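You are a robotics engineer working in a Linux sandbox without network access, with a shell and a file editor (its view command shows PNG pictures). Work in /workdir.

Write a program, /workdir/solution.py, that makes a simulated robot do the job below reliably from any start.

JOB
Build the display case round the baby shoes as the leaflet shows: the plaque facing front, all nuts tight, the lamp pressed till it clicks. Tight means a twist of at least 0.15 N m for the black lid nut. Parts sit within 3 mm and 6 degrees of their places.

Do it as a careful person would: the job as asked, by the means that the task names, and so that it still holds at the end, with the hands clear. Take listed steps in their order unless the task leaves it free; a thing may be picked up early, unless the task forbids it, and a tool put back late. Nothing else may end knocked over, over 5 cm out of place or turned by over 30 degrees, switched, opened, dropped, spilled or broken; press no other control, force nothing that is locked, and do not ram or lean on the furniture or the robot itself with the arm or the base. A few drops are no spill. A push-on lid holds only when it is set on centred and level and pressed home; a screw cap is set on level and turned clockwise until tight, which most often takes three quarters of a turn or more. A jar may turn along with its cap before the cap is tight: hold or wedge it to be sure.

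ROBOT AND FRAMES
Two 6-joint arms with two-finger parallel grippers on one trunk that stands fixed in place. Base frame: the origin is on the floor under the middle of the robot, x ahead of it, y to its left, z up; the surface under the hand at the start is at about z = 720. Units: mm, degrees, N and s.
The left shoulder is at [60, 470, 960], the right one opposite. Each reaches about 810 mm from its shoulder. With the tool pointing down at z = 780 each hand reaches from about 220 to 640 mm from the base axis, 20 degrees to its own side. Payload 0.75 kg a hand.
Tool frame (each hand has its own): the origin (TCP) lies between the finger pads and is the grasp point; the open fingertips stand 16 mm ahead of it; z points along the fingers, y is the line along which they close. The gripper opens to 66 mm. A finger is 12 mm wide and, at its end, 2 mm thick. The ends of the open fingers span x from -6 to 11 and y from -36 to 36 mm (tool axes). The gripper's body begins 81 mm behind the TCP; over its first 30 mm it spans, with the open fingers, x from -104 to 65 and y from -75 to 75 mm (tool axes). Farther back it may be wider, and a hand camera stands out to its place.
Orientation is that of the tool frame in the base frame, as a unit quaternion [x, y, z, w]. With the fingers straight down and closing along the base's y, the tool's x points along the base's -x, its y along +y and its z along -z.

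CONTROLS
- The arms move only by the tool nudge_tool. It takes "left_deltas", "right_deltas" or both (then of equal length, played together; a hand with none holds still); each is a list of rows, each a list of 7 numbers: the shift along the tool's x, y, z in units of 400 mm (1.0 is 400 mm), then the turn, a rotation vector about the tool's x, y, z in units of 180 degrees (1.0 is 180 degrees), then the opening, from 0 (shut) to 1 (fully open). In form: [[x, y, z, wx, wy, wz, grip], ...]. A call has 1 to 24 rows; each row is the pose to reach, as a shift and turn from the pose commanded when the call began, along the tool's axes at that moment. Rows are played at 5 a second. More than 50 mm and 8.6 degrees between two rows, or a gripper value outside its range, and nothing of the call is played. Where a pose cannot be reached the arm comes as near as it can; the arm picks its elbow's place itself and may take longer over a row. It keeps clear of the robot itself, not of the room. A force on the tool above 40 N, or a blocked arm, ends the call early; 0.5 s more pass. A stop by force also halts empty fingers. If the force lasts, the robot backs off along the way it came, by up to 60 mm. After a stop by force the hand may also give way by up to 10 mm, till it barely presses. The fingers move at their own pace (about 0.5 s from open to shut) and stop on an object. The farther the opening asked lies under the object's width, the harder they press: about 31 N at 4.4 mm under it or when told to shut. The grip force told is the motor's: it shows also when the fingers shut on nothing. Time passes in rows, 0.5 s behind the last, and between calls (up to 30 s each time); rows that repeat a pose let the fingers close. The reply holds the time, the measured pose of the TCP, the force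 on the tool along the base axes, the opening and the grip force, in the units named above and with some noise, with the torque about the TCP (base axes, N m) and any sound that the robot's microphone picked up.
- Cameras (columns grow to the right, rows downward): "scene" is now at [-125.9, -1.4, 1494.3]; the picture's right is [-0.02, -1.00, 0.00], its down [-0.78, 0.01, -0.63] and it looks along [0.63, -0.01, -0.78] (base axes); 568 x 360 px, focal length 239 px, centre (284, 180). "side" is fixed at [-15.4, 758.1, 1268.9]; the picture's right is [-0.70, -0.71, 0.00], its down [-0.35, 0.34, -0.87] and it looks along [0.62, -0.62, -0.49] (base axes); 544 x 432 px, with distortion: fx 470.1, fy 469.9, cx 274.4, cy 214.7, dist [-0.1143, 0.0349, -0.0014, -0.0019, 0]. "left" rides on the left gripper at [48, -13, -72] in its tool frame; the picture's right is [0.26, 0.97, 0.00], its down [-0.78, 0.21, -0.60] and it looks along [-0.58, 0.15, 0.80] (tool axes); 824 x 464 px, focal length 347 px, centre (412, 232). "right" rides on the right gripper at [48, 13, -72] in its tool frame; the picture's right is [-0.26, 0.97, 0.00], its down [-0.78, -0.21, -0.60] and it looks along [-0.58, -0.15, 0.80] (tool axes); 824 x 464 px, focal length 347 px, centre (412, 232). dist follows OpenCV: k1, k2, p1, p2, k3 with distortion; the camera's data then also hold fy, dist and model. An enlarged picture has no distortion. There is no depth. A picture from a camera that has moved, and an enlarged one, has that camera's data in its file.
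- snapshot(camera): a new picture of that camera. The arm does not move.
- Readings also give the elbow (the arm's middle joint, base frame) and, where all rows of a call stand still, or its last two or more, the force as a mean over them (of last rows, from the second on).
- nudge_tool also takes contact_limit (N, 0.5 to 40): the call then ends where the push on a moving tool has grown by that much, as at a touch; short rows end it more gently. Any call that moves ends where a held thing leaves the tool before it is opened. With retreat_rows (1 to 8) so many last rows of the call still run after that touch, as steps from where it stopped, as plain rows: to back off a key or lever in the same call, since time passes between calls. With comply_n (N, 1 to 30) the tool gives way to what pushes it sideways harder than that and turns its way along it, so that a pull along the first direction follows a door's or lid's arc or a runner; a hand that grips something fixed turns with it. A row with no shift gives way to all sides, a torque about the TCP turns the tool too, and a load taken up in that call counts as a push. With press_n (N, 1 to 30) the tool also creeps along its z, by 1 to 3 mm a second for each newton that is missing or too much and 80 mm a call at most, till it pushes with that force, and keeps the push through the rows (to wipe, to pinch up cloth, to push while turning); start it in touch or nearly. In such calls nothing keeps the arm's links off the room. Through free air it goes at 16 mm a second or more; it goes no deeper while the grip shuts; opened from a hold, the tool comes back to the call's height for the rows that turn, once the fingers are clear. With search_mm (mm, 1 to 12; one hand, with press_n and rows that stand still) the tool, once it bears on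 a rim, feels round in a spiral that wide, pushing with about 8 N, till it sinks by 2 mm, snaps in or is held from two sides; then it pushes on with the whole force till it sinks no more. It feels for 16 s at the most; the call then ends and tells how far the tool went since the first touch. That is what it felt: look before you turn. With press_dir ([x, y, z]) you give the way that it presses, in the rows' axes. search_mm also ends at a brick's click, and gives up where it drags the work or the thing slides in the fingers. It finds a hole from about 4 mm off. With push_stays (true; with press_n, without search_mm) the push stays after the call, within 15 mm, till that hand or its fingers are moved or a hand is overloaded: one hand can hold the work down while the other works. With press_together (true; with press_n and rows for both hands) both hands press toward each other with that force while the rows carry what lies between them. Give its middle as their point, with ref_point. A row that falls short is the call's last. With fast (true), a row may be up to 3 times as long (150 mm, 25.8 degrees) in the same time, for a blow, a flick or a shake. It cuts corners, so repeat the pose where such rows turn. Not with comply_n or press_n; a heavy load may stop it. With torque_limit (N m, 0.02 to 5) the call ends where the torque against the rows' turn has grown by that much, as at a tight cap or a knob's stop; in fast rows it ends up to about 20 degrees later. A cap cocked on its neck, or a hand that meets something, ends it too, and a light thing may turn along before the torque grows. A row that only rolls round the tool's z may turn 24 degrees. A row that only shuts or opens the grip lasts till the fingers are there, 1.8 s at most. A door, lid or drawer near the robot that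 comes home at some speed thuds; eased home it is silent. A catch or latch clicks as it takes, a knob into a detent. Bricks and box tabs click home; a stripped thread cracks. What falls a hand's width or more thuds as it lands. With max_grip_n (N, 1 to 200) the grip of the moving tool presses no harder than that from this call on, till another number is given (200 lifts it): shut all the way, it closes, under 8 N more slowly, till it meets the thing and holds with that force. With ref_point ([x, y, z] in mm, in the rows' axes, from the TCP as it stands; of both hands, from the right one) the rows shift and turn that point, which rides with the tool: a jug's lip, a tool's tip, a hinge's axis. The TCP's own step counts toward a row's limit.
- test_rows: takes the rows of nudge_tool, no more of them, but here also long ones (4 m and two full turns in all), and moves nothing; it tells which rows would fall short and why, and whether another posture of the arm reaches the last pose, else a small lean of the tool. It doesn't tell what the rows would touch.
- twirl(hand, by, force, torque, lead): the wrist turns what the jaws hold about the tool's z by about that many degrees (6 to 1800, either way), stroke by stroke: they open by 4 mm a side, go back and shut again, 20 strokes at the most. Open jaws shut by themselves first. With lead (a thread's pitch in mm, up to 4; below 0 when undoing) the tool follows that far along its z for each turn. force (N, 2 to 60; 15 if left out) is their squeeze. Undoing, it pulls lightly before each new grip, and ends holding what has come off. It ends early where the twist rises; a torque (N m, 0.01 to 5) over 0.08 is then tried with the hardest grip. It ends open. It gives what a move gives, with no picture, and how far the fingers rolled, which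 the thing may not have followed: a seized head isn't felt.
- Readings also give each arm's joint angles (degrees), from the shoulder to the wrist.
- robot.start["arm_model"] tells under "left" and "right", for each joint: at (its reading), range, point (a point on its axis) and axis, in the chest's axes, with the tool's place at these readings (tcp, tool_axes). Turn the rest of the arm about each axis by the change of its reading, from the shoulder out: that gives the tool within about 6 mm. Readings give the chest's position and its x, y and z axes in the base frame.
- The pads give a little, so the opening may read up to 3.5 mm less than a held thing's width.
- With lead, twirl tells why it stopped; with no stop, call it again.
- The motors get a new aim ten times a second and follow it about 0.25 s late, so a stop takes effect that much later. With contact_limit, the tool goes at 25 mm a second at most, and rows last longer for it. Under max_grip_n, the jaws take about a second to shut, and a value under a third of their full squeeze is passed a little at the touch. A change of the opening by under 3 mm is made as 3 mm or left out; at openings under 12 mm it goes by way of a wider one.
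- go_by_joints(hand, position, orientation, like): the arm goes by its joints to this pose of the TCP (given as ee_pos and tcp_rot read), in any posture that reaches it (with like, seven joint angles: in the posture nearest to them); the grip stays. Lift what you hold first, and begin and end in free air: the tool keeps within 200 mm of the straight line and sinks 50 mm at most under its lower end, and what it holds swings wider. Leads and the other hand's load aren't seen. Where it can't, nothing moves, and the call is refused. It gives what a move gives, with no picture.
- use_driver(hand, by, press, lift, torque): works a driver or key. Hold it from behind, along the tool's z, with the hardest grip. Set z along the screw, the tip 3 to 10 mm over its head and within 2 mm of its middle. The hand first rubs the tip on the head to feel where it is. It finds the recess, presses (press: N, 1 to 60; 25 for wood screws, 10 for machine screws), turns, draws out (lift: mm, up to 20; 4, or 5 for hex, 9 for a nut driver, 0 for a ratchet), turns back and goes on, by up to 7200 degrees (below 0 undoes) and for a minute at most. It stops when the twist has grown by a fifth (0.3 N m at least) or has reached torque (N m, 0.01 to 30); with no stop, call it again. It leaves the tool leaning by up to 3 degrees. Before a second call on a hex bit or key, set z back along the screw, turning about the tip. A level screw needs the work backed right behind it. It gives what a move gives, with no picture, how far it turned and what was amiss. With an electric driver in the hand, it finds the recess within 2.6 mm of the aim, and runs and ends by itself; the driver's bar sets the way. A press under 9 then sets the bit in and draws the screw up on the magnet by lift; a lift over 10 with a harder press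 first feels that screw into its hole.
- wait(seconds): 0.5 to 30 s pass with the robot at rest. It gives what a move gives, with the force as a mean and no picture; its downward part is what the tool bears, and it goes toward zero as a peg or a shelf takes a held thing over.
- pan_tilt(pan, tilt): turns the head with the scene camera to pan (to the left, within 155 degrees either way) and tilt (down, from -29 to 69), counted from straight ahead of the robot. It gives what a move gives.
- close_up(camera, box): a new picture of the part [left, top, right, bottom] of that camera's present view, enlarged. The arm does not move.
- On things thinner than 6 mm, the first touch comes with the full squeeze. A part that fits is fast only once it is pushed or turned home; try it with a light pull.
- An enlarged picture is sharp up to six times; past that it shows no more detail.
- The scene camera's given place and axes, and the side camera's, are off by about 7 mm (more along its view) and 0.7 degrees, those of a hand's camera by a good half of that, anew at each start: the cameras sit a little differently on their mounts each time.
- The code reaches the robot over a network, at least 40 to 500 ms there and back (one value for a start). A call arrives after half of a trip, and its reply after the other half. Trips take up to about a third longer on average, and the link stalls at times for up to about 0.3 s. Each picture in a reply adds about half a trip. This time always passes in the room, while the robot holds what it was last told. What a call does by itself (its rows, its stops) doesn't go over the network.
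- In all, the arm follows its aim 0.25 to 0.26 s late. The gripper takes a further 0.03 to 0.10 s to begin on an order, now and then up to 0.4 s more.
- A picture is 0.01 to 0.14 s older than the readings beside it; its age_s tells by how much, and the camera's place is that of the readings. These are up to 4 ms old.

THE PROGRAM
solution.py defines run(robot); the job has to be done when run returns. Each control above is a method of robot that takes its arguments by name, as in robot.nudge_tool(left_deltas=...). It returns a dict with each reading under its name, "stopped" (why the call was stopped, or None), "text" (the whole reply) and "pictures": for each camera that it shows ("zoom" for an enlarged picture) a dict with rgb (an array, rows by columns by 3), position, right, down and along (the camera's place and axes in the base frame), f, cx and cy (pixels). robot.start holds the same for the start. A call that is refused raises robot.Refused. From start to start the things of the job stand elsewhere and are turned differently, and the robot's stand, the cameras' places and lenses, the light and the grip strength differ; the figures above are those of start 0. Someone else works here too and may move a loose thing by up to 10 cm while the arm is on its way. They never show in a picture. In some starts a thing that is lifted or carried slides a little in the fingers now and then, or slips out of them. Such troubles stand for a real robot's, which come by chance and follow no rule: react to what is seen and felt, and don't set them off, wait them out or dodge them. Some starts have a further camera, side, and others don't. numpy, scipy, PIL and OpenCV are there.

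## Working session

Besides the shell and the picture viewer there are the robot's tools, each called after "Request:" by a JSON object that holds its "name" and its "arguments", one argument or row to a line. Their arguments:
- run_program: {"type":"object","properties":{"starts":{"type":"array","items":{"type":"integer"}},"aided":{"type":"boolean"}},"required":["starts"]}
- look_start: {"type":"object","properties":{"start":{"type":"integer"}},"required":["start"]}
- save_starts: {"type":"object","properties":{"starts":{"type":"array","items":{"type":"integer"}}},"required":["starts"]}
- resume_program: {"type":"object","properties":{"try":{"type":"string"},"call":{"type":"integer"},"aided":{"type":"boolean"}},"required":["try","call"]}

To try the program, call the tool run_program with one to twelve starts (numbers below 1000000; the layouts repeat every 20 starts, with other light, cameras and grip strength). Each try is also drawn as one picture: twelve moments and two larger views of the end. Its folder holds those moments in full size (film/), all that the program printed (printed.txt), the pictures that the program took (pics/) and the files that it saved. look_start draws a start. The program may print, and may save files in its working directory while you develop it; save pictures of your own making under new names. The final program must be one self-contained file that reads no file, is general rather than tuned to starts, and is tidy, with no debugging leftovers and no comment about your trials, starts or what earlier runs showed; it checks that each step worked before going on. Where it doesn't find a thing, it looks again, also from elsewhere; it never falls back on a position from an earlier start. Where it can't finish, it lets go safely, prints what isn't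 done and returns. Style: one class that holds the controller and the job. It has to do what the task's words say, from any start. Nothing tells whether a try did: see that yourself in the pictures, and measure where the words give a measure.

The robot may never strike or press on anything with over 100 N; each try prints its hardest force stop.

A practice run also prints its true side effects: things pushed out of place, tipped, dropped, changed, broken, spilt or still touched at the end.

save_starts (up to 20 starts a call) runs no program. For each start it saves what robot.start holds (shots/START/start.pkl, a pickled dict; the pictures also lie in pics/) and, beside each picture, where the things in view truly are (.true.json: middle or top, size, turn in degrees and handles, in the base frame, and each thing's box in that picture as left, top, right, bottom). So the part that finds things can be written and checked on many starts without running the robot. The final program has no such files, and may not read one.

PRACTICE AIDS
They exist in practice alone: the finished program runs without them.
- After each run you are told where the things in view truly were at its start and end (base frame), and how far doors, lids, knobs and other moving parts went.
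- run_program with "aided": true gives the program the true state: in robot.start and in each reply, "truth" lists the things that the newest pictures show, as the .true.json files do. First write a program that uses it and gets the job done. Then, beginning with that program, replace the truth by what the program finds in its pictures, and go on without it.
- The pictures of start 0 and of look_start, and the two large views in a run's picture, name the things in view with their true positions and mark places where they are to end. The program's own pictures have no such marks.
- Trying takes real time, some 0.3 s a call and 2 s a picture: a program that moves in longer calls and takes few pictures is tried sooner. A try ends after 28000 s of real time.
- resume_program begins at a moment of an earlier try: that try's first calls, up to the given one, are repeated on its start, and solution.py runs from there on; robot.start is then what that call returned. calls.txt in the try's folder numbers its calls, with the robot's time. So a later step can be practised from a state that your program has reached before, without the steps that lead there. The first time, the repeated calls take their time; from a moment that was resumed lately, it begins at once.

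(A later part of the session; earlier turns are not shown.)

```bash
cd /workdir && cat build.py src/a_geom.py src/b_edges.py src/c_arm.py
```

```text
import glob,sys
tail=sys.argv[1:] 
src=''.join(open(f).read() for f in sorted(glob.glob('src/[a-z]_*.py')))
for t in tail: src+='\n\n'+open(t).read()
open('solution.py','w').write(src); compile(src,'solution.py','exec'); print(len(src.splitlines()),'lines')
"""Builds the display case round the baby shoes.

Every part, arm joint and camera is a node of one tree of frames. A Kalman filter corrects these frames
whenever a thing's edge model is fitted to a picture, and the last millimetres are found by touch.
"""
import functools
import itertools
from types import SimpleNamespace as Record

import cv2
import numpy as np
from scipy.spatial import ConvexHull
from scipy.spatial.transform import Rotation

X, Y, Z = np.eye(3)
DEG = np.pi / 180


# ---------------------------------------------------------------- frames

def frame(position=(0, 0, 0), turn=None):
    """A 4x4 pose from a position and a rotation matrix or rotation vector."""
    pose = np.eye(4)
    pose[:3, 3] = position
    if turn is not None:
        turn = np.asarray(turn, float)
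        pose[:3, :3] = turn if turn.ndim == 2 else cv2.Rodrigues(turn)[0]
    return pose


def shift(x=0.0, y=0.0, z=0.0):
    return frame((x, y, z))


def spin(axis, degrees):
    return frame(turn=np.asarray(axis) * degrees * DEG)


def inverse(pose):
    back = pose[:3, :3].T
    return frame(-back @ pose[:3, 3], back)


def apply(pose, points):
    return np.asarray(points, float) @ pose[:3, :3].T + pose[:3, 3]


def nudged(pose, step):
    """The pose shifted by step[:3] (mm) and turned by step[3:] (degrees) in its own axes."""
    return pose @ frame(step[:3], np.asarray(step[3:]) * DEG)


def step_between(a, b):
    """The step with which nudged() leads from pose a to pose b."""
    change = inverse(a) @ b
    return np.r_[change[:3, 3], Rotation.from_matrix(change[:3, :3]).as_rotvec() / DEG]


def carried_over(pose):
    """The matrix that turns a small step of this pose into the same motion of the frame it is given in."""
    (x, y, z), turn = pose[:3, 3] * DEG, pose[:3, :3]
    rates = np.zeros((6, 6))
    rates[:3, :3] = rates[3:, 3:] = turn
    rates[:3, 3:] = np.array([[0, -z, y], [z, 0, -x], [-y, x, 0]]) @ turn
    return rates


def unit(vector):
    vector = np.asarray(vector, float)
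    return vector / np.maximum(np.linalg.norm(vector, axis=-1, keepdims=True), 1e-9)


def angle_between(a, b):
    return np.arccos(np.clip(unit(a) @ unit(b), -1, 1)) / DEG


def yaw_of(pose):
    return np.arctan2(pose[1, 0] - pose[0, 1], pose[0, 0] + pose[1, 1]) / DEG


def node(parent, pose, **more):
    """A frame in the tree: pose is given in the parent's frame, and a joint may turn the frame on from there."""
    return Record(parent=parent, pose=pose, turn=np.eye(4), slot=None, **more)


def where(item):
    return np.eye(4) if item is None else where(item.parent) @ item.pose @ item.turn


def chain(item):
    """The nodes from the root to this one, each with its pose before its joint."""
    if item is None:
        return []
    above = chain(item.parent)
    return above + [(item, above[-1][1] @ item.parent.turn @ item.pose if above else item.pose)]


# ---------------------------------------------------------------- solids

NOTHING = np.zeros((0, 8, 3))


def wedge(foot, head):
    """The eight corners of a solid between two level rectangles, each given as (x, x, y, y, z)."""
    return np.array([[[x, y, level[4]] for level in (foot, head) for y in level[2:4] for x in level[:2]]], float)


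def block(size, x=0.0, y=0.0, low=0.0):
    """A box that stands on the height low."""
    plan = (x - size[0] / 2, x + size[0] / 2, y - size[1] / 2, y + size[1] / 2)
    return wedge(plan + (low,), plan + (low + size[2],))


def face_normals(solids):
    faces = np.array([[0, 2, 6, 4], [0, 1, 5, 4], [0, 1, 3, 2], [1, 3, 7, 5], [2, 3, 7, 6], [4, 5, 7, 6]])
    corners = solids[:, faces]
    return unit(np.cross(corners[:, :, 2] - corners[:, :, 0], corners[:, :, 3] - corners[:, :, 1]))


def clearance(some, others, most=15.0):
    """The least gap between two sets of solids (below 0 where they overlap), or most if it is wider."""
    apart = np.maximum(some.min(1)[:, None] - others.max(1), others.min(1) - some.max(1)[:, None]).max(2)
    first, second = np.nonzero(apart < most)
    if len(first) == 0:
        return most
    a, b = face_normals(some)[first], face_normals(others)[second]
    skew = unit(np.cross(a[:, :, None], b[:, None, :3]).reshape(len(a), -1, 3))
    axes = np.concatenate([a, b, skew], 1).transpose(0, 2, 1)
    along_a, along_b = some[first] @ axes, others[second] @ axes
    gaps = np.maximum(along_a.min(1) - along_b.max(1), along_b.min(1) - along_a.max(1))
    return min(most, np.where(np.linalg.norm(axes, axis=1) > 0.5, gaps, -np.inf).max(1).min())


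def hidden(points, solids):
    """Which points the solids hide from an eye at the origin."""
    if len(solids) == 0 or len(points) == 0:
        return np.zeros(len(points), bool)
    normals = face_normals(solids)
    extents = solids @ normals.transpose(0, 2, 1)
    along = (points - 0.8 * unit(points)) @ normals.reshape(-1, 3).T
    along = np.where(np.abs(along) < 1e-9, 1e-9, along).reshape(len(points), -1, 6)
    first, second = extents.min(1) / along, extents.max(1) / along
    enter, leave = np.minimum(first, second).max(2), np.maximum(first, second).min(2)
    return np.any((enter < leave) & (enter < 1) & (enter > 0), 1)


# ---------------------------------------------------------------- edge models

# How a thing's colour differs from its surroundings; ANY where that is not known.
ANY, BRIGHT, DARK = np.zeros(3), np.ones(3) / 3 ** 0.5, -np.ones(3) / 3 ** 0.5
REDDISH, YELLOWISH, GREENISH = np.array([[1.2, -1.2, 0.0], [0.8, 0.4, -1.2], [-1.1, 0.2, -0.1]])
SHARP, SMOOTH, ALWAYS = range(3)


def edges(starts, ends, face_a, face_b, tone=ANY, kind=SHARP, crease=BRIGHT, weight=1.0):
    """Rows of: start, end, the two faces' normals, outline tone, tone of face a against b, kind, weight."""
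    columns = [np.broadcast_to(np.asarray(c, float), (len(starts), 3))
               for c in (starts, ends, face_a, face_b, tone, crease)]
    return np.hstack(columns + [np.tile([kind, weight], (len(starts), 1))])


def rectangle(length, width, x=0.0, y=0.0):
    return np.array([[1, 1], [-1, 1], [-1, -1], [1, -1]]) * [length / 2, width / 2] + [x, y]


def circle(radius, x=0.0, y=0.0, sides=24):
    angles = np.arange(sides) * 2 * np.pi / sides
    return np.c_[np.cos(angles), np.sin(angles)] * radius + [x, y]


def loop(outline, z):
    """The corners of an anticlockwise outline, the corners after them, and the sides' outward normals."""
    corners = np.c_[outline, np.full(len(outline), float(z))]
    following = np.roll(corners, -1, 0)
    return corners, following, unit(np.cross(following - corners, Z))


def prism(outline, low, high, tone=ANY, clear=False, weight=1.0, crease=BRIGHT):
    top, top_next, normals = loop(outline, high)
    foot, foot_next, _ = loop(outline, low)
    kind = ALWAYS if clear else SHARP
    upright = SMOOTH if len(outline) > 16 else kind
    return np.vstack([edges(top, top_next, Z, normals, tone, kind, crease, weight),
                      edges(foot, foot_next, -Z, normals, tone, kind, ANY, weight),
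                      edges(foot, top, normals, np.roll(normals, 1, 0), tone, upright, ANY, weight)])


def rim(outline, z, tone=ANY, weight=1.0):
    """The upper edge of a hole or recess."""
    corners, following, normals = loop(outline, z)
    return edges(corners, following, Z, -normals, tone, weight=weight)


def border(points, facing, tone, weight=1.0):
    """A line on a surface that faces that way; what lies to the line's left has the tone."""
    points = np.asarray(points, float)
    outward = unit(np.cross(np.diff(points, axis=0), facing))
    return edges(points[:-1], points[1:], facing, unit(facing + 0.01 * outward), tone, SHARP, tone, weight)


def patch(outline, z, tone, weight=1.0):
    """The border of a level patch of colour."""
    corners = loop(outline, z)[0]
    return border(np.vstack([corners, corners[:1]]), Z, tone, weight)


def rounded(points, tone):
    """The outline of a smooth body that is stretched over the points."""
    hull = ConvexHull(points)
    pairs = [(face, other, [k for k in corners if k in hull.simplices[other]])
             for face, corners in enumerate(hull.simplices) for other in hull.neighbors[face] if face < other]
    faces, others, ends = (np.array(column) for column in zip(*pairs))
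    return edges(points[ends[:, 0]], points[ends[:, 1]], hull.equations[faces, :3], hull.equations[others, :3], tone, SMOOTH)


def project(view, points):
    """Pixels of points given in the camera's frame."""
    return points[..., :2] / np.maximum(points[..., 2:], 1.0) * view.f + view.centre


def visible_samples(view, model, pose, solids, spacing, whole=False):
    """Points along the model's visible edges; its pose and the solids are given in the camera's frame.

    With whole, those outside the picture are kept too.
    """
    eye = inverse(pose)[:3, 3]
    middle = (model[:, :3] + model[:, 3:6]) / 2
    front_a = np.sum(unit(eye - middle) * model[:, 6:9], 1) > 0
    front_b = np.sum(unit(eye - middle) * model[:, 9:12], 1) > 0
    kind = model[:, 18]
    shown = (kind == ALWAYS) | (front_a != front_b) | (front_a & (kind == SHARP))
    model, crease = model[shown], (front_a & front_b)[shown]
    ends = apply(pose, model[:, :6].reshape(-1, 2, 3))
    length = np.linalg.norm(np.diff(project(view, ends), axis=1)[:, 0], axis=1)
    length = np.where(ends[..., 2].min(1) < 10, 800, np.minimum(length, 3000))
    counts = np.maximum(np.round(length / spacing), length > spacing / 4).astype(int)
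    index = np.repeat(np.arange(len(model)), counts)
    along = (np.arange(len(index)) - np.repeat(np.cumsum(counts) - counts, counts) + 0.5) / counts[index]
    rows, crease = model[index], crease[index, None]
    direction = unit(rows[:, 3:6] - rows[:, :3])
    points = rows[:, :3] + (rows[:, 3:6] - rows[:, :3]) * along[:, None]
    seen = apply(pose, points)
    pixels = project(view, seen)
    tangents = unit(project(view, apply(pose, points + 0.1 * direction)) - pixels)
    normals = tangents[:, ::-1] * [-1, 1]
    within_a = np.cross(direction, rows[:, 6:9])
    within_a *= -np.sign(np.sum(within_a * rows[:, 9:12], 1, keepdims=True))
    inward = np.where(crease & within_a.any(1, keepdims=True), within_a, -unit(rows[:, 6:9] + rows[:, 9:12]))
    normals *= np.sign(np.sum((project(view, apply(pose, points + 0.1 * inward)) - pixels) * normals, 1, keepdims=True))
    height, width = view.image.shape[:2]
    keep = (seen[:, 2] > 10) & (whole | np.all((pixels > 3) & (pixels < [width - 4, height - 4]), 1))
    keep[keep] = ~hidden(seen[keep], solids)
    share = np.minimum(length[index] / counts[index] / spacing, 1.0)
    return Record(points=points[keep], pixels=pixels[keep], normals=normals[keep], row=np.flatnonzero(shown)[index][keep],
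                  tones=np.where(crease, rows[:, 15:18], rows[:, 12:15])[keep], weights=(rows[:, 19] * share)[keep],
                  span=np.minimum(length[index] / counts[index], spacing)[keep])


def edge_candidates(view, samples, reach, faint, keep=4):
    """For each sample the offsets along its normal of the nearby picture edges, and their worth (0 to 1)."""
    stride = 1.0 if reach > 12 else 0.5
    offsets = np.arange(-reach - 2, reach + 2.01, stride)
    tangents = samples.normals[:, ::-1] * [-1, 1] * samples.span[:, None]
    profile = 0.0
    for along in (-0.4, -0.2, 0.0, 0.2, 0.4):
        grid = (samples.pixels + along * tangents)[:, None] + samples.normals[:, None] * offsets[None, :, None]
        profile = profile + cv2.remap(view.image, grid.astype(np.float32), None, cv2.INTER_LINEAR,
                                      borderMode=cv2.BORDER_REPLICATE).astype(np.float32) / 5
    profile = cv2.GaussianBlur(profile, (0, 1), max(0.7, reach / 25) / stride)
    slope = np.gradient(profile, stride, axis=1)
    signed = np.einsum('ijk,ik->ij', slope, samples.tones)
    strength = np.where(samples.tones.any(1)[:, None], signed, np.linalg.norm(slope, axis=2))
    before, here, after = strength[:, :-2], strength[:, 1:-1], strength[:, 2:]
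    peaks = np.where((here > before) & (here >= after), np.maximum(here, 0), 0)
    best = np.argsort(-peaks, 1)[:, :keep]
    before, here, after, peaks = (np.take_along_axis(a, best, 1) for a in (before, here, after, peaks))
    refined = np.clip(0.5 * (before - after) / np.minimum(before - 2 * here + after, -1e-6), -0.5, 0.5)
    worth = peaks ** 2 / (peaks ** 2 + faint ** 2)
    return offsets[1:-1][best] + refined * stride, worth * np.sqrt(peaks / np.maximum(peaks[:, :1], 1e-6))


def fit_edges(view, model, start, doubt, solids, faint, tries=1500):
    """Lays an edge model onto a picture. start is its expected pose in the camera's frame, doubt that pose's covariance.

    Returns the step from start, its covariance, and how much of the model's visible edges lies on edges of the picture.
    """
    root, random = np.linalg.cholesky(doubt), np.random.default_rng(0)
    x, spread = np.zeros(6), np.eye(6)
    fit = Record(step=np.zeros(6), doubt=doubt, pose=start, match=0.0, support=0.0, shown=0.0)
    size = np.ptp(model[:, :3], axis=0).max() * view.f / max(np.linalg.norm(start[:3, 3]), 100)
    for _ in range(6):
        samples = visible_samples(view, model, fit.pose, solids, np.clip(size / 14, 4, 12))
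        if len(samples.points) < 4:
            break
        seen, weights = apply(fit.pose, samples.points), samples.weights
        across = np.c_[samples.normals, -np.sum(samples.normals * seen[:, :2], 1) / seen[:, 2]] * view.f / seen[:, 2:]
        across = across @ fit.pose[:3, :3]
        slopes = np.c_[across @ fit.pose[:3, :3].T @ start[:3, :3], np.cross(samples.points, across) * DEG] @ root
        sigma = np.sqrt(np.percentile(np.sum(slopes @ spread * slopes, 1), 75))
        reach = float(np.clip(np.ceil(2.5 * sigma), 4, 90))
        offsets, worth = edge_candidates(view, samples, reach, faint, 4 if reach < 20 else 8)

        def agreement(steps, width, some=slice(None)):
            gaps = ((steps @ slopes[some].T)[..., None] - offsets[some]).astype(np.float32)
            return worth[some] * np.exp(gaps ** 2 * np.float32(-0.5 / width ** 2))

        def merit(steps, width, some=slice(None)):
            near = agreement(steps, width, some).max(-1)
            return near @ weights[some] * (weights.sum() / weights[some].sum()) - 0.5 * np.sum((x + steps) ** 2, -1)

        def settle(step, width, last):
            while True:
                for _ in range(3):
                    near = agreement(step, width)
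                    near = near / (near.sum(1, keepdims=True) + 0.15) * weights[:, None] / width ** 2
                    information = slopes.T * near.sum(1) @ slopes + np.eye(6)
                    step = np.linalg.solve(information, slopes.T @ np.sum(near * offsets, 1) - x)
                if width <= last:
                    return step, information
                width = max(last, width * 0.6)

        last, seeds = max(0.7, reach / 20), np.zeros((1, 6))
        if reach > 5:
            draws = random.multivariate_normal(np.zeros(6), spread, tries)
            some = random.permutation(len(slopes))[:100]
            seeds = np.vstack([seeds, draws[np.argsort(-merit(draws, reach / 7, some))[:6]]])
        step, information = max((settle(seed, max(reach / 6, 1.2), last) for seed in seeds), key=lambda s: merit(s[0], last * 1.3))
        x, left = x + step, np.linalg.inv(information)
        support = agreement(step, 1.0).max(1) @ weights
        fit = Record(step=root @ x, doubt=root @ left @ root.T, pose=nudged(start, root @ x), surprise=x @ x,
                     match=support / weights.sum(), support=support, shown=weights.sum())
        if reach <= 5 and np.percentile(np.abs(slopes @ step), 90) < 1.0:
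            break
        spread = spread / 12 + left if reach > 14 else left
    return fit


# ---------------------------------------------------------------- arm and gripper

UPPER_ARM, FOREARM, WRIST_TO_TCP, REACH = np.array([60.0, 0.0, 300.0]), 300.0, 199.7, 594.0
LINKS = [shift(), shift(), frame(UPPER_ARM), shift(z=200), shift(z=FOREARM - 200), shift(z=70), shift(z=WRIST_TO_TCP - 70)]
JOINT_AXES = [Z, Y, Y, Z, Y, Z]
JOINT_RANGES = np.array([[-170, 170], [-100, 67], [25, 165], [-165, 165], [12, 121], [-168, 168]])
# How far each joint's seat, and last the tool's, may lie from its drawing (mm and degrees).
SEAT_ERRORS = np.array([[12, 12, 6, 0.4, 0.4, 2.5], [1, 1, 1, 0.2, 1.2, 0.2], [0.6, 0.6, 1, 0.2, 1.2, 0.2],
                        [0.7, 0.7, 0.7, 0.2, 0.3, 3.0], [0.7, 0.7, 0.7, 0.2, 2.5, 0.2], [0.7, 0.7, 0.5, 0.2, 0.2, 3.5],
                        [0.6, 0.6, 0.6, 0.3, 0.3, 0.3]])
# What is left of the tool's error beyond these, and changes from one posture to the next.
POSTURE_ERROR = np.array([0.7, 0.7, 0.7, 0.2, 0.2, 0.2])
# How far friction lets each joint trail its aim (degrees).
FRICTION_BAND = np.array([0.24, 0.65, 0.42, 0.13, 0.08, 0.24])
# How firmly each joint's motor holds its aim (N m a degree).
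STIFFNESS = np.array([1.2, 4.1, 3.9, 1.0, 2.4, 0.25])
DOWN, OPEN = spin(Y, 180), 66.0
PAD = np.array([3.5, 0.0, 11.0])
HAND_BODY = np.vstack([wedge((-33, 33, -76, 76, -112), (-33, 33, -76, 76, -80)),
                       wedge((-106, 0, -26, 26, -172), (-106, 0, -26, 26, -100)),
                       wedge((-35, 35, -32, 32, -235), (-35, 35, -32, 32, -112))])


def forward(shoulder, joints):
    """The tool's pose, as the arm reads it, at these joint angles (degrees)."""
    pose = frame(shoulder)
    for link, axis, angle in zip(LINKS, JOINT_AXES, joints):
        pose = pose @ link @ spin(axis, angle)
    return pose @ LINKS[6]


def wrist_of(pose):
    return pose[..., :3, 3] - pose[..., :3, 2] * WRIST_TO_TCP


def backward(shoulder, pose):
    """The joint angles, elbow up, for one tool pose or many; beyond reach the arm is stretched towards it."""
    x, y, z = (wrist_of(pose) - shoulder).T
    upper, crank = np.linalg.norm(UPPER_ARM), np.arctan2(UPPER_ARM[0], UPPER_ARM[2])
    bend = np.arccos(np.clip((x * x + y * y + z * z - upper ** 2 - FOREARM ** 2) / (2 * upper * FOREARM), -1, 1))
    heading = np.arctan2(y, x)
    lean = np.arctan2(np.hypot(x, y), z) - np.arctan2(FOREARM * np.sin(bend), upper + FOREARM * np.cos(bend))
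    forearm = Rotation.from_euler('ZY', np.array([heading, lean + bend]).T).as_matrix()
    rest = np.swapaxes(forearm, -1, -2) @ pose[..., :3, :3]
    return np.array([heading, lean - crank, bend + crank, np.arctan2(rest[..., 1, 2], rest[..., 0, 2]),
                     np.arccos(np.clip(rest[..., 2, 2], -1, 1)), np.arctan2(rest[..., 2, 1], -rest[..., 2, 0])]).T / DEG


def sag(joints):
    """How far the arm's weight bends each joint (degrees)."""
    upper, fore, twist, wrist = np.array([joints[1] + 11.3, joints[1] + joints[2], joints[3], joints[4]]) * DEG
    hand = np.sin(fore) * np.cos(wrist) + np.cos(fore) * np.sin(wrist) * np.cos(twist)
    beyond_elbow = np.sin(fore) + 0.3 * hand
    return np.array([0, 0.65 * (np.sin(upper) + beyond_elbow), 0.63 * beyond_elbow, 0, 0.23 * hand, 0])


def hand_solids(gap, side):
    """The gripper at this opening, in the tool's frame; side is where its camera sits along y."""
    inner, middle = gap / 2, 13 * side
    finger = np.vstack([wedge((-21.5, 21.5, inner + 3, inner + 25, -40), (-2.5, 10, inner, inner + 2, 16.3)),
                        wedge((-24, 24, inner + 4, inner + 25, -80), (-29, 29, inner + 3, inner + 25.5, -40))])
    camera = wedge((33, 69, middle - 13, middle + 13, -98), (43, 69, middle - 13, middle + 13, -67))
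    return np.vstack([finger, finger * [1, -1, 1], camera, HAND_BODY])


def finger_edges(gap):
    """The fingers' outline as the hand's camera sees it."""
    rows = []
    for side in (1, -1):
        corners = np.array([[7.5, 0.04, 16.1], [-1.04, -0.11, 16.1], [9.1, 0.32, 16.1], [20.43, 24.84, -40], [-20.88, 5.37, -40]])
        near, far, outer, outer_root, far_root = (corners + [0, gap / 2, 0]) * [1, side, 1]
        for start, end, first, last, facing in ((outer, outer_root, 0.03, 0.7, side), (far, far_root, 0.03, 0.9, -side),
                                                (near, far, 0.1, 0.9, -side)):
            rows.append(edges([start + (end - start) * first], [start + (end - start) * last], facing * Y, facing * Y, DARK, ALWAYS, DARK))
    return np.vstack(rows)
```

```bash
cd /workdir && cat src/d_views.py src/e_parts.py
```

```text
# ---------------------------------------------------------------- pictures

def as_view(picture):
    left, _, right = np.linalg.svd(np.array([picture['right'], picture['down'], picture['along']], float).T)
    return Record(image=picture['rgb'], f=picture['f'], centre=np.array([picture['cx'], picture['cy']]) - 0.5,
                  pose=frame(picture['position'], left @ right))


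def pixels_of(view, points):
    return project(view, apply(inverse(view.pose), points))


def mosaic(whole, tiles):
    """One finer picture, made from a camera's whole view and enlarged parts of it."""
    def lens(view):
        return np.array([[view.f, 0, view.centre[0]], [0, view.f, view.centre[1]], [0, 0, 1]]) @ view.pose[:3, :3].T

    zoom = tiles[0].f / whole.f
    fine = Record(f=tiles[0].f, centre=(whole.centre + 0.5) * zoom - 0.5, pose=whole.pose)
    size = tuple(int(side * zoom) for side in whole.image.shape[1::-1])
    coarse = cv2.warpPerspective(whole.image, lens(fine) @ np.linalg.inv(lens(whole)), size, flags=cv2.INTER_CUBIC)
    fine.image = coarse.copy()
    for tile in tiles:
        warp = lens(fine) @ np.linalg.inv(lens(tile))
        part = cv2.warpPerspective(tile.image, warp, size, flags=cv2.INTER_CUBIC, borderMode=cv2.BORDER_REPLICATE)
        inside = cv2.warpPerspective(np.ones(tile.image.shape[:2], np.uint8), warp, size, flags=cv2.INTER_NEAREST) > 0
        fine.image[inside] = np.clip(part[inside] * (coarse[inside].mean(0) / part[inside].mean(0)), 0, 255)
    return fine


def edge_map(view, scale):
    """The view shrunk by this scale, with the direction of each pixel's colour slope in place of its colour."""
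    small = cv2.resize(view.image, None, fx=scale, fy=scale, interpolation=cv2.INTER_AREA)
    small = cv2.GaussianBlur(np.log(small.astype(np.float32) + 20), (0, 0), 0.8)
    slopes = np.dstack([cv2.Sobel(small, cv2.CV_32F, *order, scale=1 / 8) for order in ((1, 0), (0, 1))])
    slopes /= np.sqrt(np.sum(slopes ** 2, 2, keepdims=True) + 0.04 ** 2)
    return Record(image=slopes, f=view.f * scale, centre=(view.centre + 0.5) * scale - 0.5, pose=view.pose)


def likely_poses(view, model, grain, area, height, yaws, count, taken=NOTHING):
    """Upright poses at which the model's edges meet the picture's, best first.

    They lie within area (least and greatest x and y), but not where the solids taken stand.
    """
    low, high = np.array(area, float)
    distance = np.linalg.norm(np.r_[(low + high) / 2, height] - view.pose[:3, 3])
    slopes = edge_map(view, min(1.0, distance / view.f / grain * 1.5))
    to_camera, limit = inverse(view.pose), np.array(slopes.image.shape[1::-1]) - 1
    cells = np.ceil((high - low) / (distance / 3)).astype(int)
    size = (high - low) / cells
    offsets = np.array(np.meshgrid(*[np.arange(-side / 2, side / 2, grain) for side in size], [0.0])).reshape(3, -1).T
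    moves = (offsets @ to_camera[:3, :3].T).astype(np.float32)
    extent = np.ptp(model[:, :3], axis=0).max() * slopes.f / distance
    random, found = np.random.default_rng(0), []
    for cell in np.ndindex(*cells):
        middle, free = low + size * (np.array(cell) + 0.5), np.ones(len(moves), bool)
        for corner, sides in zip(taken[:, 0, :2], taken[:, 1:3, :2] - taken[:, :1, :2]):
            shares = (middle + offsets[:, :2] - corner) @ np.linalg.pinv(sides)
            free &= np.any((shares < 0) | (shares > 1), 1)
        for yaw in yaws:
            pose = shift(*middle, height) @ spin(Z, yaw)
            samples = visible_samples(slopes, model, to_camera @ pose, NOTHING, max(extent / 20, 1.5), whole=True)
            tones = np.where(samples.tones.any(1, keepdims=True), unit(samples.tones), BRIGHT)
            wanted = (samples.normals[:, :, None] * tones[:, None]).reshape(-1, 6).astype(np.float32)
            points = apply(to_camera @ pose, samples.points).astype(np.float32)
            chosen, order = np.flatnonzero(free), random.permutation(len(points))
            for some, keep in ((order[:14], len(moves) // 25 + 1), (order, 10 * count)):
                pixels = np.clip(np.rint(project(slopes, points[some] + moves[chosen, None])), 0, limit).astype(int)
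                answer = np.einsum('ijk,jk->ij', slopes.image[pixels[..., 1], pixels[..., 0]], wanted[some])
                answer = np.where(samples.tones[some].any(1), answer, np.abs(answer) - 0.1)
                score = answer @ samples.weights[some] / max(samples.weights[some].sum(), 1e-6)
                best = np.argsort(-score)[:keep]
                chosen, score = chosen[best], score[best]
            found.append(np.c_[score, middle + offsets[chosen, :2], np.full(len(score), yaw)])
    found, poses = np.vstack(found), []
    while len(poses) < count and len(found):
        _, x, y, yaw = found[found[:, 0].argmax()]
        poses.append(shift(x, y, height) @ spin(Z, yaw))
        found = found[np.hypot(found[:, 1] - x, found[:, 2] - y) > 4 * grain]
    return poses


# ---------------------------------------------------------------- the kit

TABLE, MAT_HEIGHT, BASE_HEIGHT, MAT_SIZE = 720.0, 10.0, 22.0, np.array([291.0, 829.5])
RODS = [(70, -105), (70, 105), (-70, -105), (-70, 105)]
ROD_TOP, POST_TOP, LID_THICKNESS, RING_TOP = 92.0, 76.5, 5.0, 17.0
MIRROR = np.array([1, -1, 1])


def kind(name, model, solids, period, grain=2.5, **more):
    """A kind of thing. Its frame lies in the middle of its foot, and it looks the same after a turn by period.

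    stand is what it is delivered in, raised its foot's height over the mat there, and faint the least contrast of its edges.
    holds are the points where the pads may take it, turns the directions of the hand round it, width what they then span.
    """
    usual = dict(stand=None, stand_solids=NOTHING, raised=0.0, faint=4.0, clear=False, tumbles=False, good=0.45,
                 turns=(0, 180), steepest=55, grasps=None, feet=[(0, 0, 0)], play=0.7)
    sort = Record(name=name, model=model, solids=np.vstack(solids), period=period, grain=grain, **{**usual, **more})
    sort.height = sort.solids[..., 2].max(initial=0)
    return sort


def base_kind():
    """The base's frame lies in the middle of its top. Its hollows are kept by their middles, since parts come to cover them."""
    side = np.array([[0, -45.0], [17.1, -33.6], [24.1, -16.2], [27.05, 10.9], [20.1, 75.6], [15.6, 86.2], [0, 96.7]])
    sole = np.vstack([side, side[-2:0:-1] * [-1, 1]])
    hollows = {(x, 26): rim(sole + [x, 0], 0, DARK) for x in (32, -32)}
    hollows[28, -71], hollows[-36, -71] = rim(rectangle(25.6, 25.6, 28, -71), 0), rim(rectangle(5.2, 41.2, -36, -71), 0, BRIGHT)
    body = [prism(rectangle(170, 240), -BASE_HEIGHT, 0, REDDISH)[:8]]
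    for x, y in RODS:
        hollows[x, y] = np.vstack([rim(rectangle(21.2, 21.2, x, y), 0), prism(circle(2.7, x, y), 5, 76)[48:]])
        body.append(prism(circle(3, x, y), 79, 90)[48:])
    solids = [block((170, 240, BASE_HEIGHT), low=-BASE_HEIGHT)] + [block((3.5, 3.5, ROD_TOP), x, y) for x, y in RODS]
    return kind('base', np.vstack(body + list(hollows.values())), solids, 360, 6.0, raised=BASE_HEIGHT, body=body, hollows=hollows)


def shoe_kind():
    skin = np.array([[-64, 0, 10], [-62, 11, 12], [-51, 18.5, 13], [-23, 19.3, 9], [25.7, 23.8, 11], [41, 22.1, 12],
                     [53.5, 17.2, 13], [62.3, 8.8, 16], [65.1, 0, 16.5], [-63.1, 0, 45.5], [-59.7, 8.2, 45.2], [-50, 15, 39.4],
                     [-24.7, 15.8, 37.4], [-8.5, 14.3, 40.7], [39, 18.5, 23.6], [54.3, 10.8, 23.6]])
    collar = np.array([[-14.8, 0, 44.6], [-11.9, 10.1, 43.3], [-23.1, 12.8, 37.8], [-36.1, 13.2, 35.4], [-49.1, 11.2, 40.5],
                       [-56.9, 6, 44.4], [-59.5, 0, 45]])
    badge = np.array([[-15.5, 19.1, 12.9], [9, 21.6, 13.6], [14.3, 20.7, 25.6], [16.8, 15.1, 33.1], [-7, 14.7, 41.2],
                      [-14.1, 19.7, 20.5], [-15.5, 19.1, 12.9]])
    outward = unit([0, 1, 0.3])
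    model = [rounded(np.vstack([skin, skin[skin[:, 1] > 0] * MIRROR]), BRIGHT),
             border(np.vstack([collar, (collar * MIRROR)[-2::-1]]), Z, DARK),
             border(badge[::-1], outward, DARK), border(badge * MIRROR, outward * MIRROR, DARK)]
    solids = [block((128, 45, 23)), wedge((-64, 40, -21, 21, 23), (-63, -5, -14, 14, 45))]
    return kind('shoe', np.vstack(model), solids, 360, 4.0, holds=[(x, 0, 14) for x in (0, -15, 15, -30, 30)], width=43.0, good=0.35,
                feet=[(60, 0, 0), (-60, 0, 0)], play=1.5)


def post_kind():
    quarter = np.array([(10, 2.75), (10, 10), (2.75, 10), (2.75, 5.8), (-2.75, 5.8)])
    outline = np.vstack([quarter @ np.linalg.matrix_power([[0, 1], [-1, 0]], k) for k in range(4)])
    model = [prism(outline, 0, 81, weight=2.5)[:20], rim(circle(3.6, sides=12), 81, BRIGHT, 2.5), prism(rectangle(20, 20), 0, 81)[4:]]
    for out in (X, Y, -X, -Y):
        for across in (2.75, -2.75):
            ends = 10 * out + across * np.cross(Z, out) + np.outer([0, 81], Z)
            model.append(border(ends[::int(np.sign(across))], out, DARK))
    return kind('post', np.vstack(model), [block((20, 20, 81))], 90, 2.0, holds=[(0, 0, 55), (0, 0, 70)],
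                turns=range(0, 360, 45), width=20.0)


def pane_kind(name, length, tone):
    clear = not tone.any()
    blocks = [(x, y) for y in (-6, 6) for x in (-45, 45)]
    rack = np.vstack([prism(rectangle(13, 8, x, y), 0, 17, YELLOWISH)[:4] for x, y in blocks])
    holds = [(x, 0, 57) for x in (0, -15, 15, -30, 30, -45, 45, -60, 60) if abs(x) < length / 2 - 15]
    return kind(name, prism(rectangle(length, 4), 0, 75, tone, clear, crease=ANY), [block((length, 4, 75))], 180, 3.0 if clear else 5.0,
                stand=rack if clear else None, stand_solids=np.vstack([block((13, 8, 17), x, y) for x, y in blocks]),
                faint=2.0 if clear else 4.0, clear=clear, good=0.3 if clear else 0.45, holds=holds, width=4.0)


def lid_kind():
    ring = [prism(circle(23.9, sides=32), LID_THICKNESS, RING_TOP, BRIGHT, weight=2.0)[:32],
            rim(circle(19.4, sides=32), RING_TOP, BRIGHT, 2.0)]
    plate = [prism(rectangle(170, 240), 0, LID_THICKNESS, ANY, True, crease=ANY)[:8]]
    holes = [patch(circle(4.2, x, y, 12), z, ANY) for x, y in RODS for z in (0, LID_THICKNESS)]
    return kind('lid', np.vstack(ring + plate + holes), [block((170, 240, LID_THICKNESS)), block((40, 40, RING_TOP))], 180, 2.0,
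                faint=2.0, clear=True, good=0.3, raised=12.0, mark=np.vstack(ring), holds=[(0, 0, 12.5)], turns=range(0, 360, 15),
                width=47.8, steepest=35, feet=[(x, y, 0) for x, y in RODS], play=1.1)


BASE, SHOE, POST, LID = base_kind(), shoe_kind(), post_kind(), lid_kind()
MAT = kind('mat', patch(rectangle(*MAT_SIZE), 0, -YELLOWISH), [block((*MAT_SIZE, MAT_HEIGHT), low=-MAT_HEIGHT)], 180, good=0.3)
SHORT_PANE, LONG_PANE = pane_kind('short pane', 127, ANY), pane_kind('long pane', 197, ANY)
PANEL = pane_kind('green panel', 197, GREENISH)
PLAQUE = kind('plaque', prism(rectangle(40, 4), 0, 32, YELLOWISH), [block((40, 4, 32))], 360, 2.0,
              stand=prism(rectangle(54, 24), 0, 8, YELLOWISH)[:8], stand_solids=block((54, 24, 8)), holds=[(x, 0, 21) for x in (0, -10, 10)], width=4.0)
CUBE = kind('cube', prism(rectangle(24, 24), 0, 24, REDDISH), [block((24, 24, 24))], 90, holds=[(0, 0, 17)],
            turns=range(0, 360, 90), width=24.0, tumbles=True)
NUT = kind('nut', np.vstack([prism(circle(10.6), 0, 11, DARK), rim(circle(3.2, sides=12), 11, BRIGHT)]), [block((19, 19, 11))], 0,
           holds=[(0, 0, 7.5)], turns=range(0, 360, 15), width=21.2, tumbles=True)
LAMP = kind('lamp', np.vstack([prism(circle(19.1), 0, 21, BRIGHT), patch(circle(6, sides=12), 23.3, DARK, 2.0)]),
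            [block((34, 34, 23.3))], 0, 3.0, holds=[(0, 0, 17)], turns=range(0, 360, 15), width=38.2, tumbles=True)
KIT = [(SHOE, 2), (PANEL, 1), (LID, 1), (POST, 4), (LONG_PANE, 1), (SHORT_PANE, 2), (PLAQUE, 1), (LAMP, 1), (NUT, 4), (CUBE, 1)]
TABLE_TOP, TRUNK = block((2000, 3000, 30), 1190, low=TABLE - 30), block((356, 1200, 340), low=500)
LEAFLET = wedge((205, 400, -400, 400, -30), (330, 400, -400, 400, 240))


def place(sort, x, y, z, yaw, *mouths):
    """Where a part belongs in the base's frame; at the heights mouths over that seat it has to find an opening."""
    seats = np.array([shift(x, y, z) @ spin(Z, yaw + turn) for turn in range(0, 360, sort.period or 15)])
    return Record(kind=sort, seats=seats, mouths=mouths, depth=max(mouths, default=0), guides=[], thing=None, done=False)


def leaflet_steps():
    """The places to be filled, step by step; a place's guides are those whose parts form its opening."""
    posts = [place(POST, x, y, -4.5, 0, ROD_TOP + 4.5, 4.5) for x, y in RODS]
    panes = [place(sort, x, y, 0, yaw, POST_TOP) for sort, x, y, yaw in
             ((PANEL, 70, 0, 90), (SHORT_PANE, 0, 105, 0), (SHORT_PANE, 0, -105, 0), (LONG_PANE, -70, 0, 90))]
    for pane in panes:
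        pane.guides = sorted(posts, key=lambda post: np.linalg.norm(post.seats[0, :2, 3] - pane.seats[0, :2, 3]))[:2]
    lid, roof = place(LID, 0, 0, POST_TOP, 0, ROD_TOP - POST_TOP), POST_TOP + LID_THICKNESS
    lamp = place(LAMP, 0, 0, roof, 0, RING_TOP - LID_THICKNESS)
    lamp.guides = [lid]
    return [[place(SHOE, x, 26, -4, -90, 4) for x in (32, -32)],
            [place(PLAQUE, -36, -71, -8, -90, 8), place(CUBE, 28, -71, -8, 0, 8)],
            posts, panes, [lid], [place(NUT, x, y, roof, 0, ROD_TOP - roof) for x, y in RODS], [lamp]]


def grasp_at(hold, turn, tilt):
    """The tool's pose with the pads on this point; a tilted hand holds a little higher, to keep its tips off the floor."""
    rise = 5.3 * np.cos(tilt * DEG) + 6.5 * np.sin(abs(tilt) * DEG) - 5.3
    return frame(hold + rise * Z) @ spin(Z, turn) @ spin(Y, -tilt) @ DOWN @ frame(-PAD)


def grasps_of(sort):
    """The tool poses, in the thing's frame, at which the hand may take it, and what speaks against each."""
    if sort.grasps is None:
        choices = list(itertools.product(np.array(sort.holds, float), sort.turns, range(-sort.steepest, sort.steepest + 1, 5)))
        costs = [(tilt / 28) ** 2 + max(tilt, 0) / 40 + np.sum((hold - sort.holds[0]) ** 2) / 700 + 2.0 * (sort is POST and turn % 90 > 0)
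                 for hold, turn, tilt in choices]
        sort.grasps = np.array([grasp_at(*choice) for choice in choices]), np.array(costs)
    return sort.grasps
```

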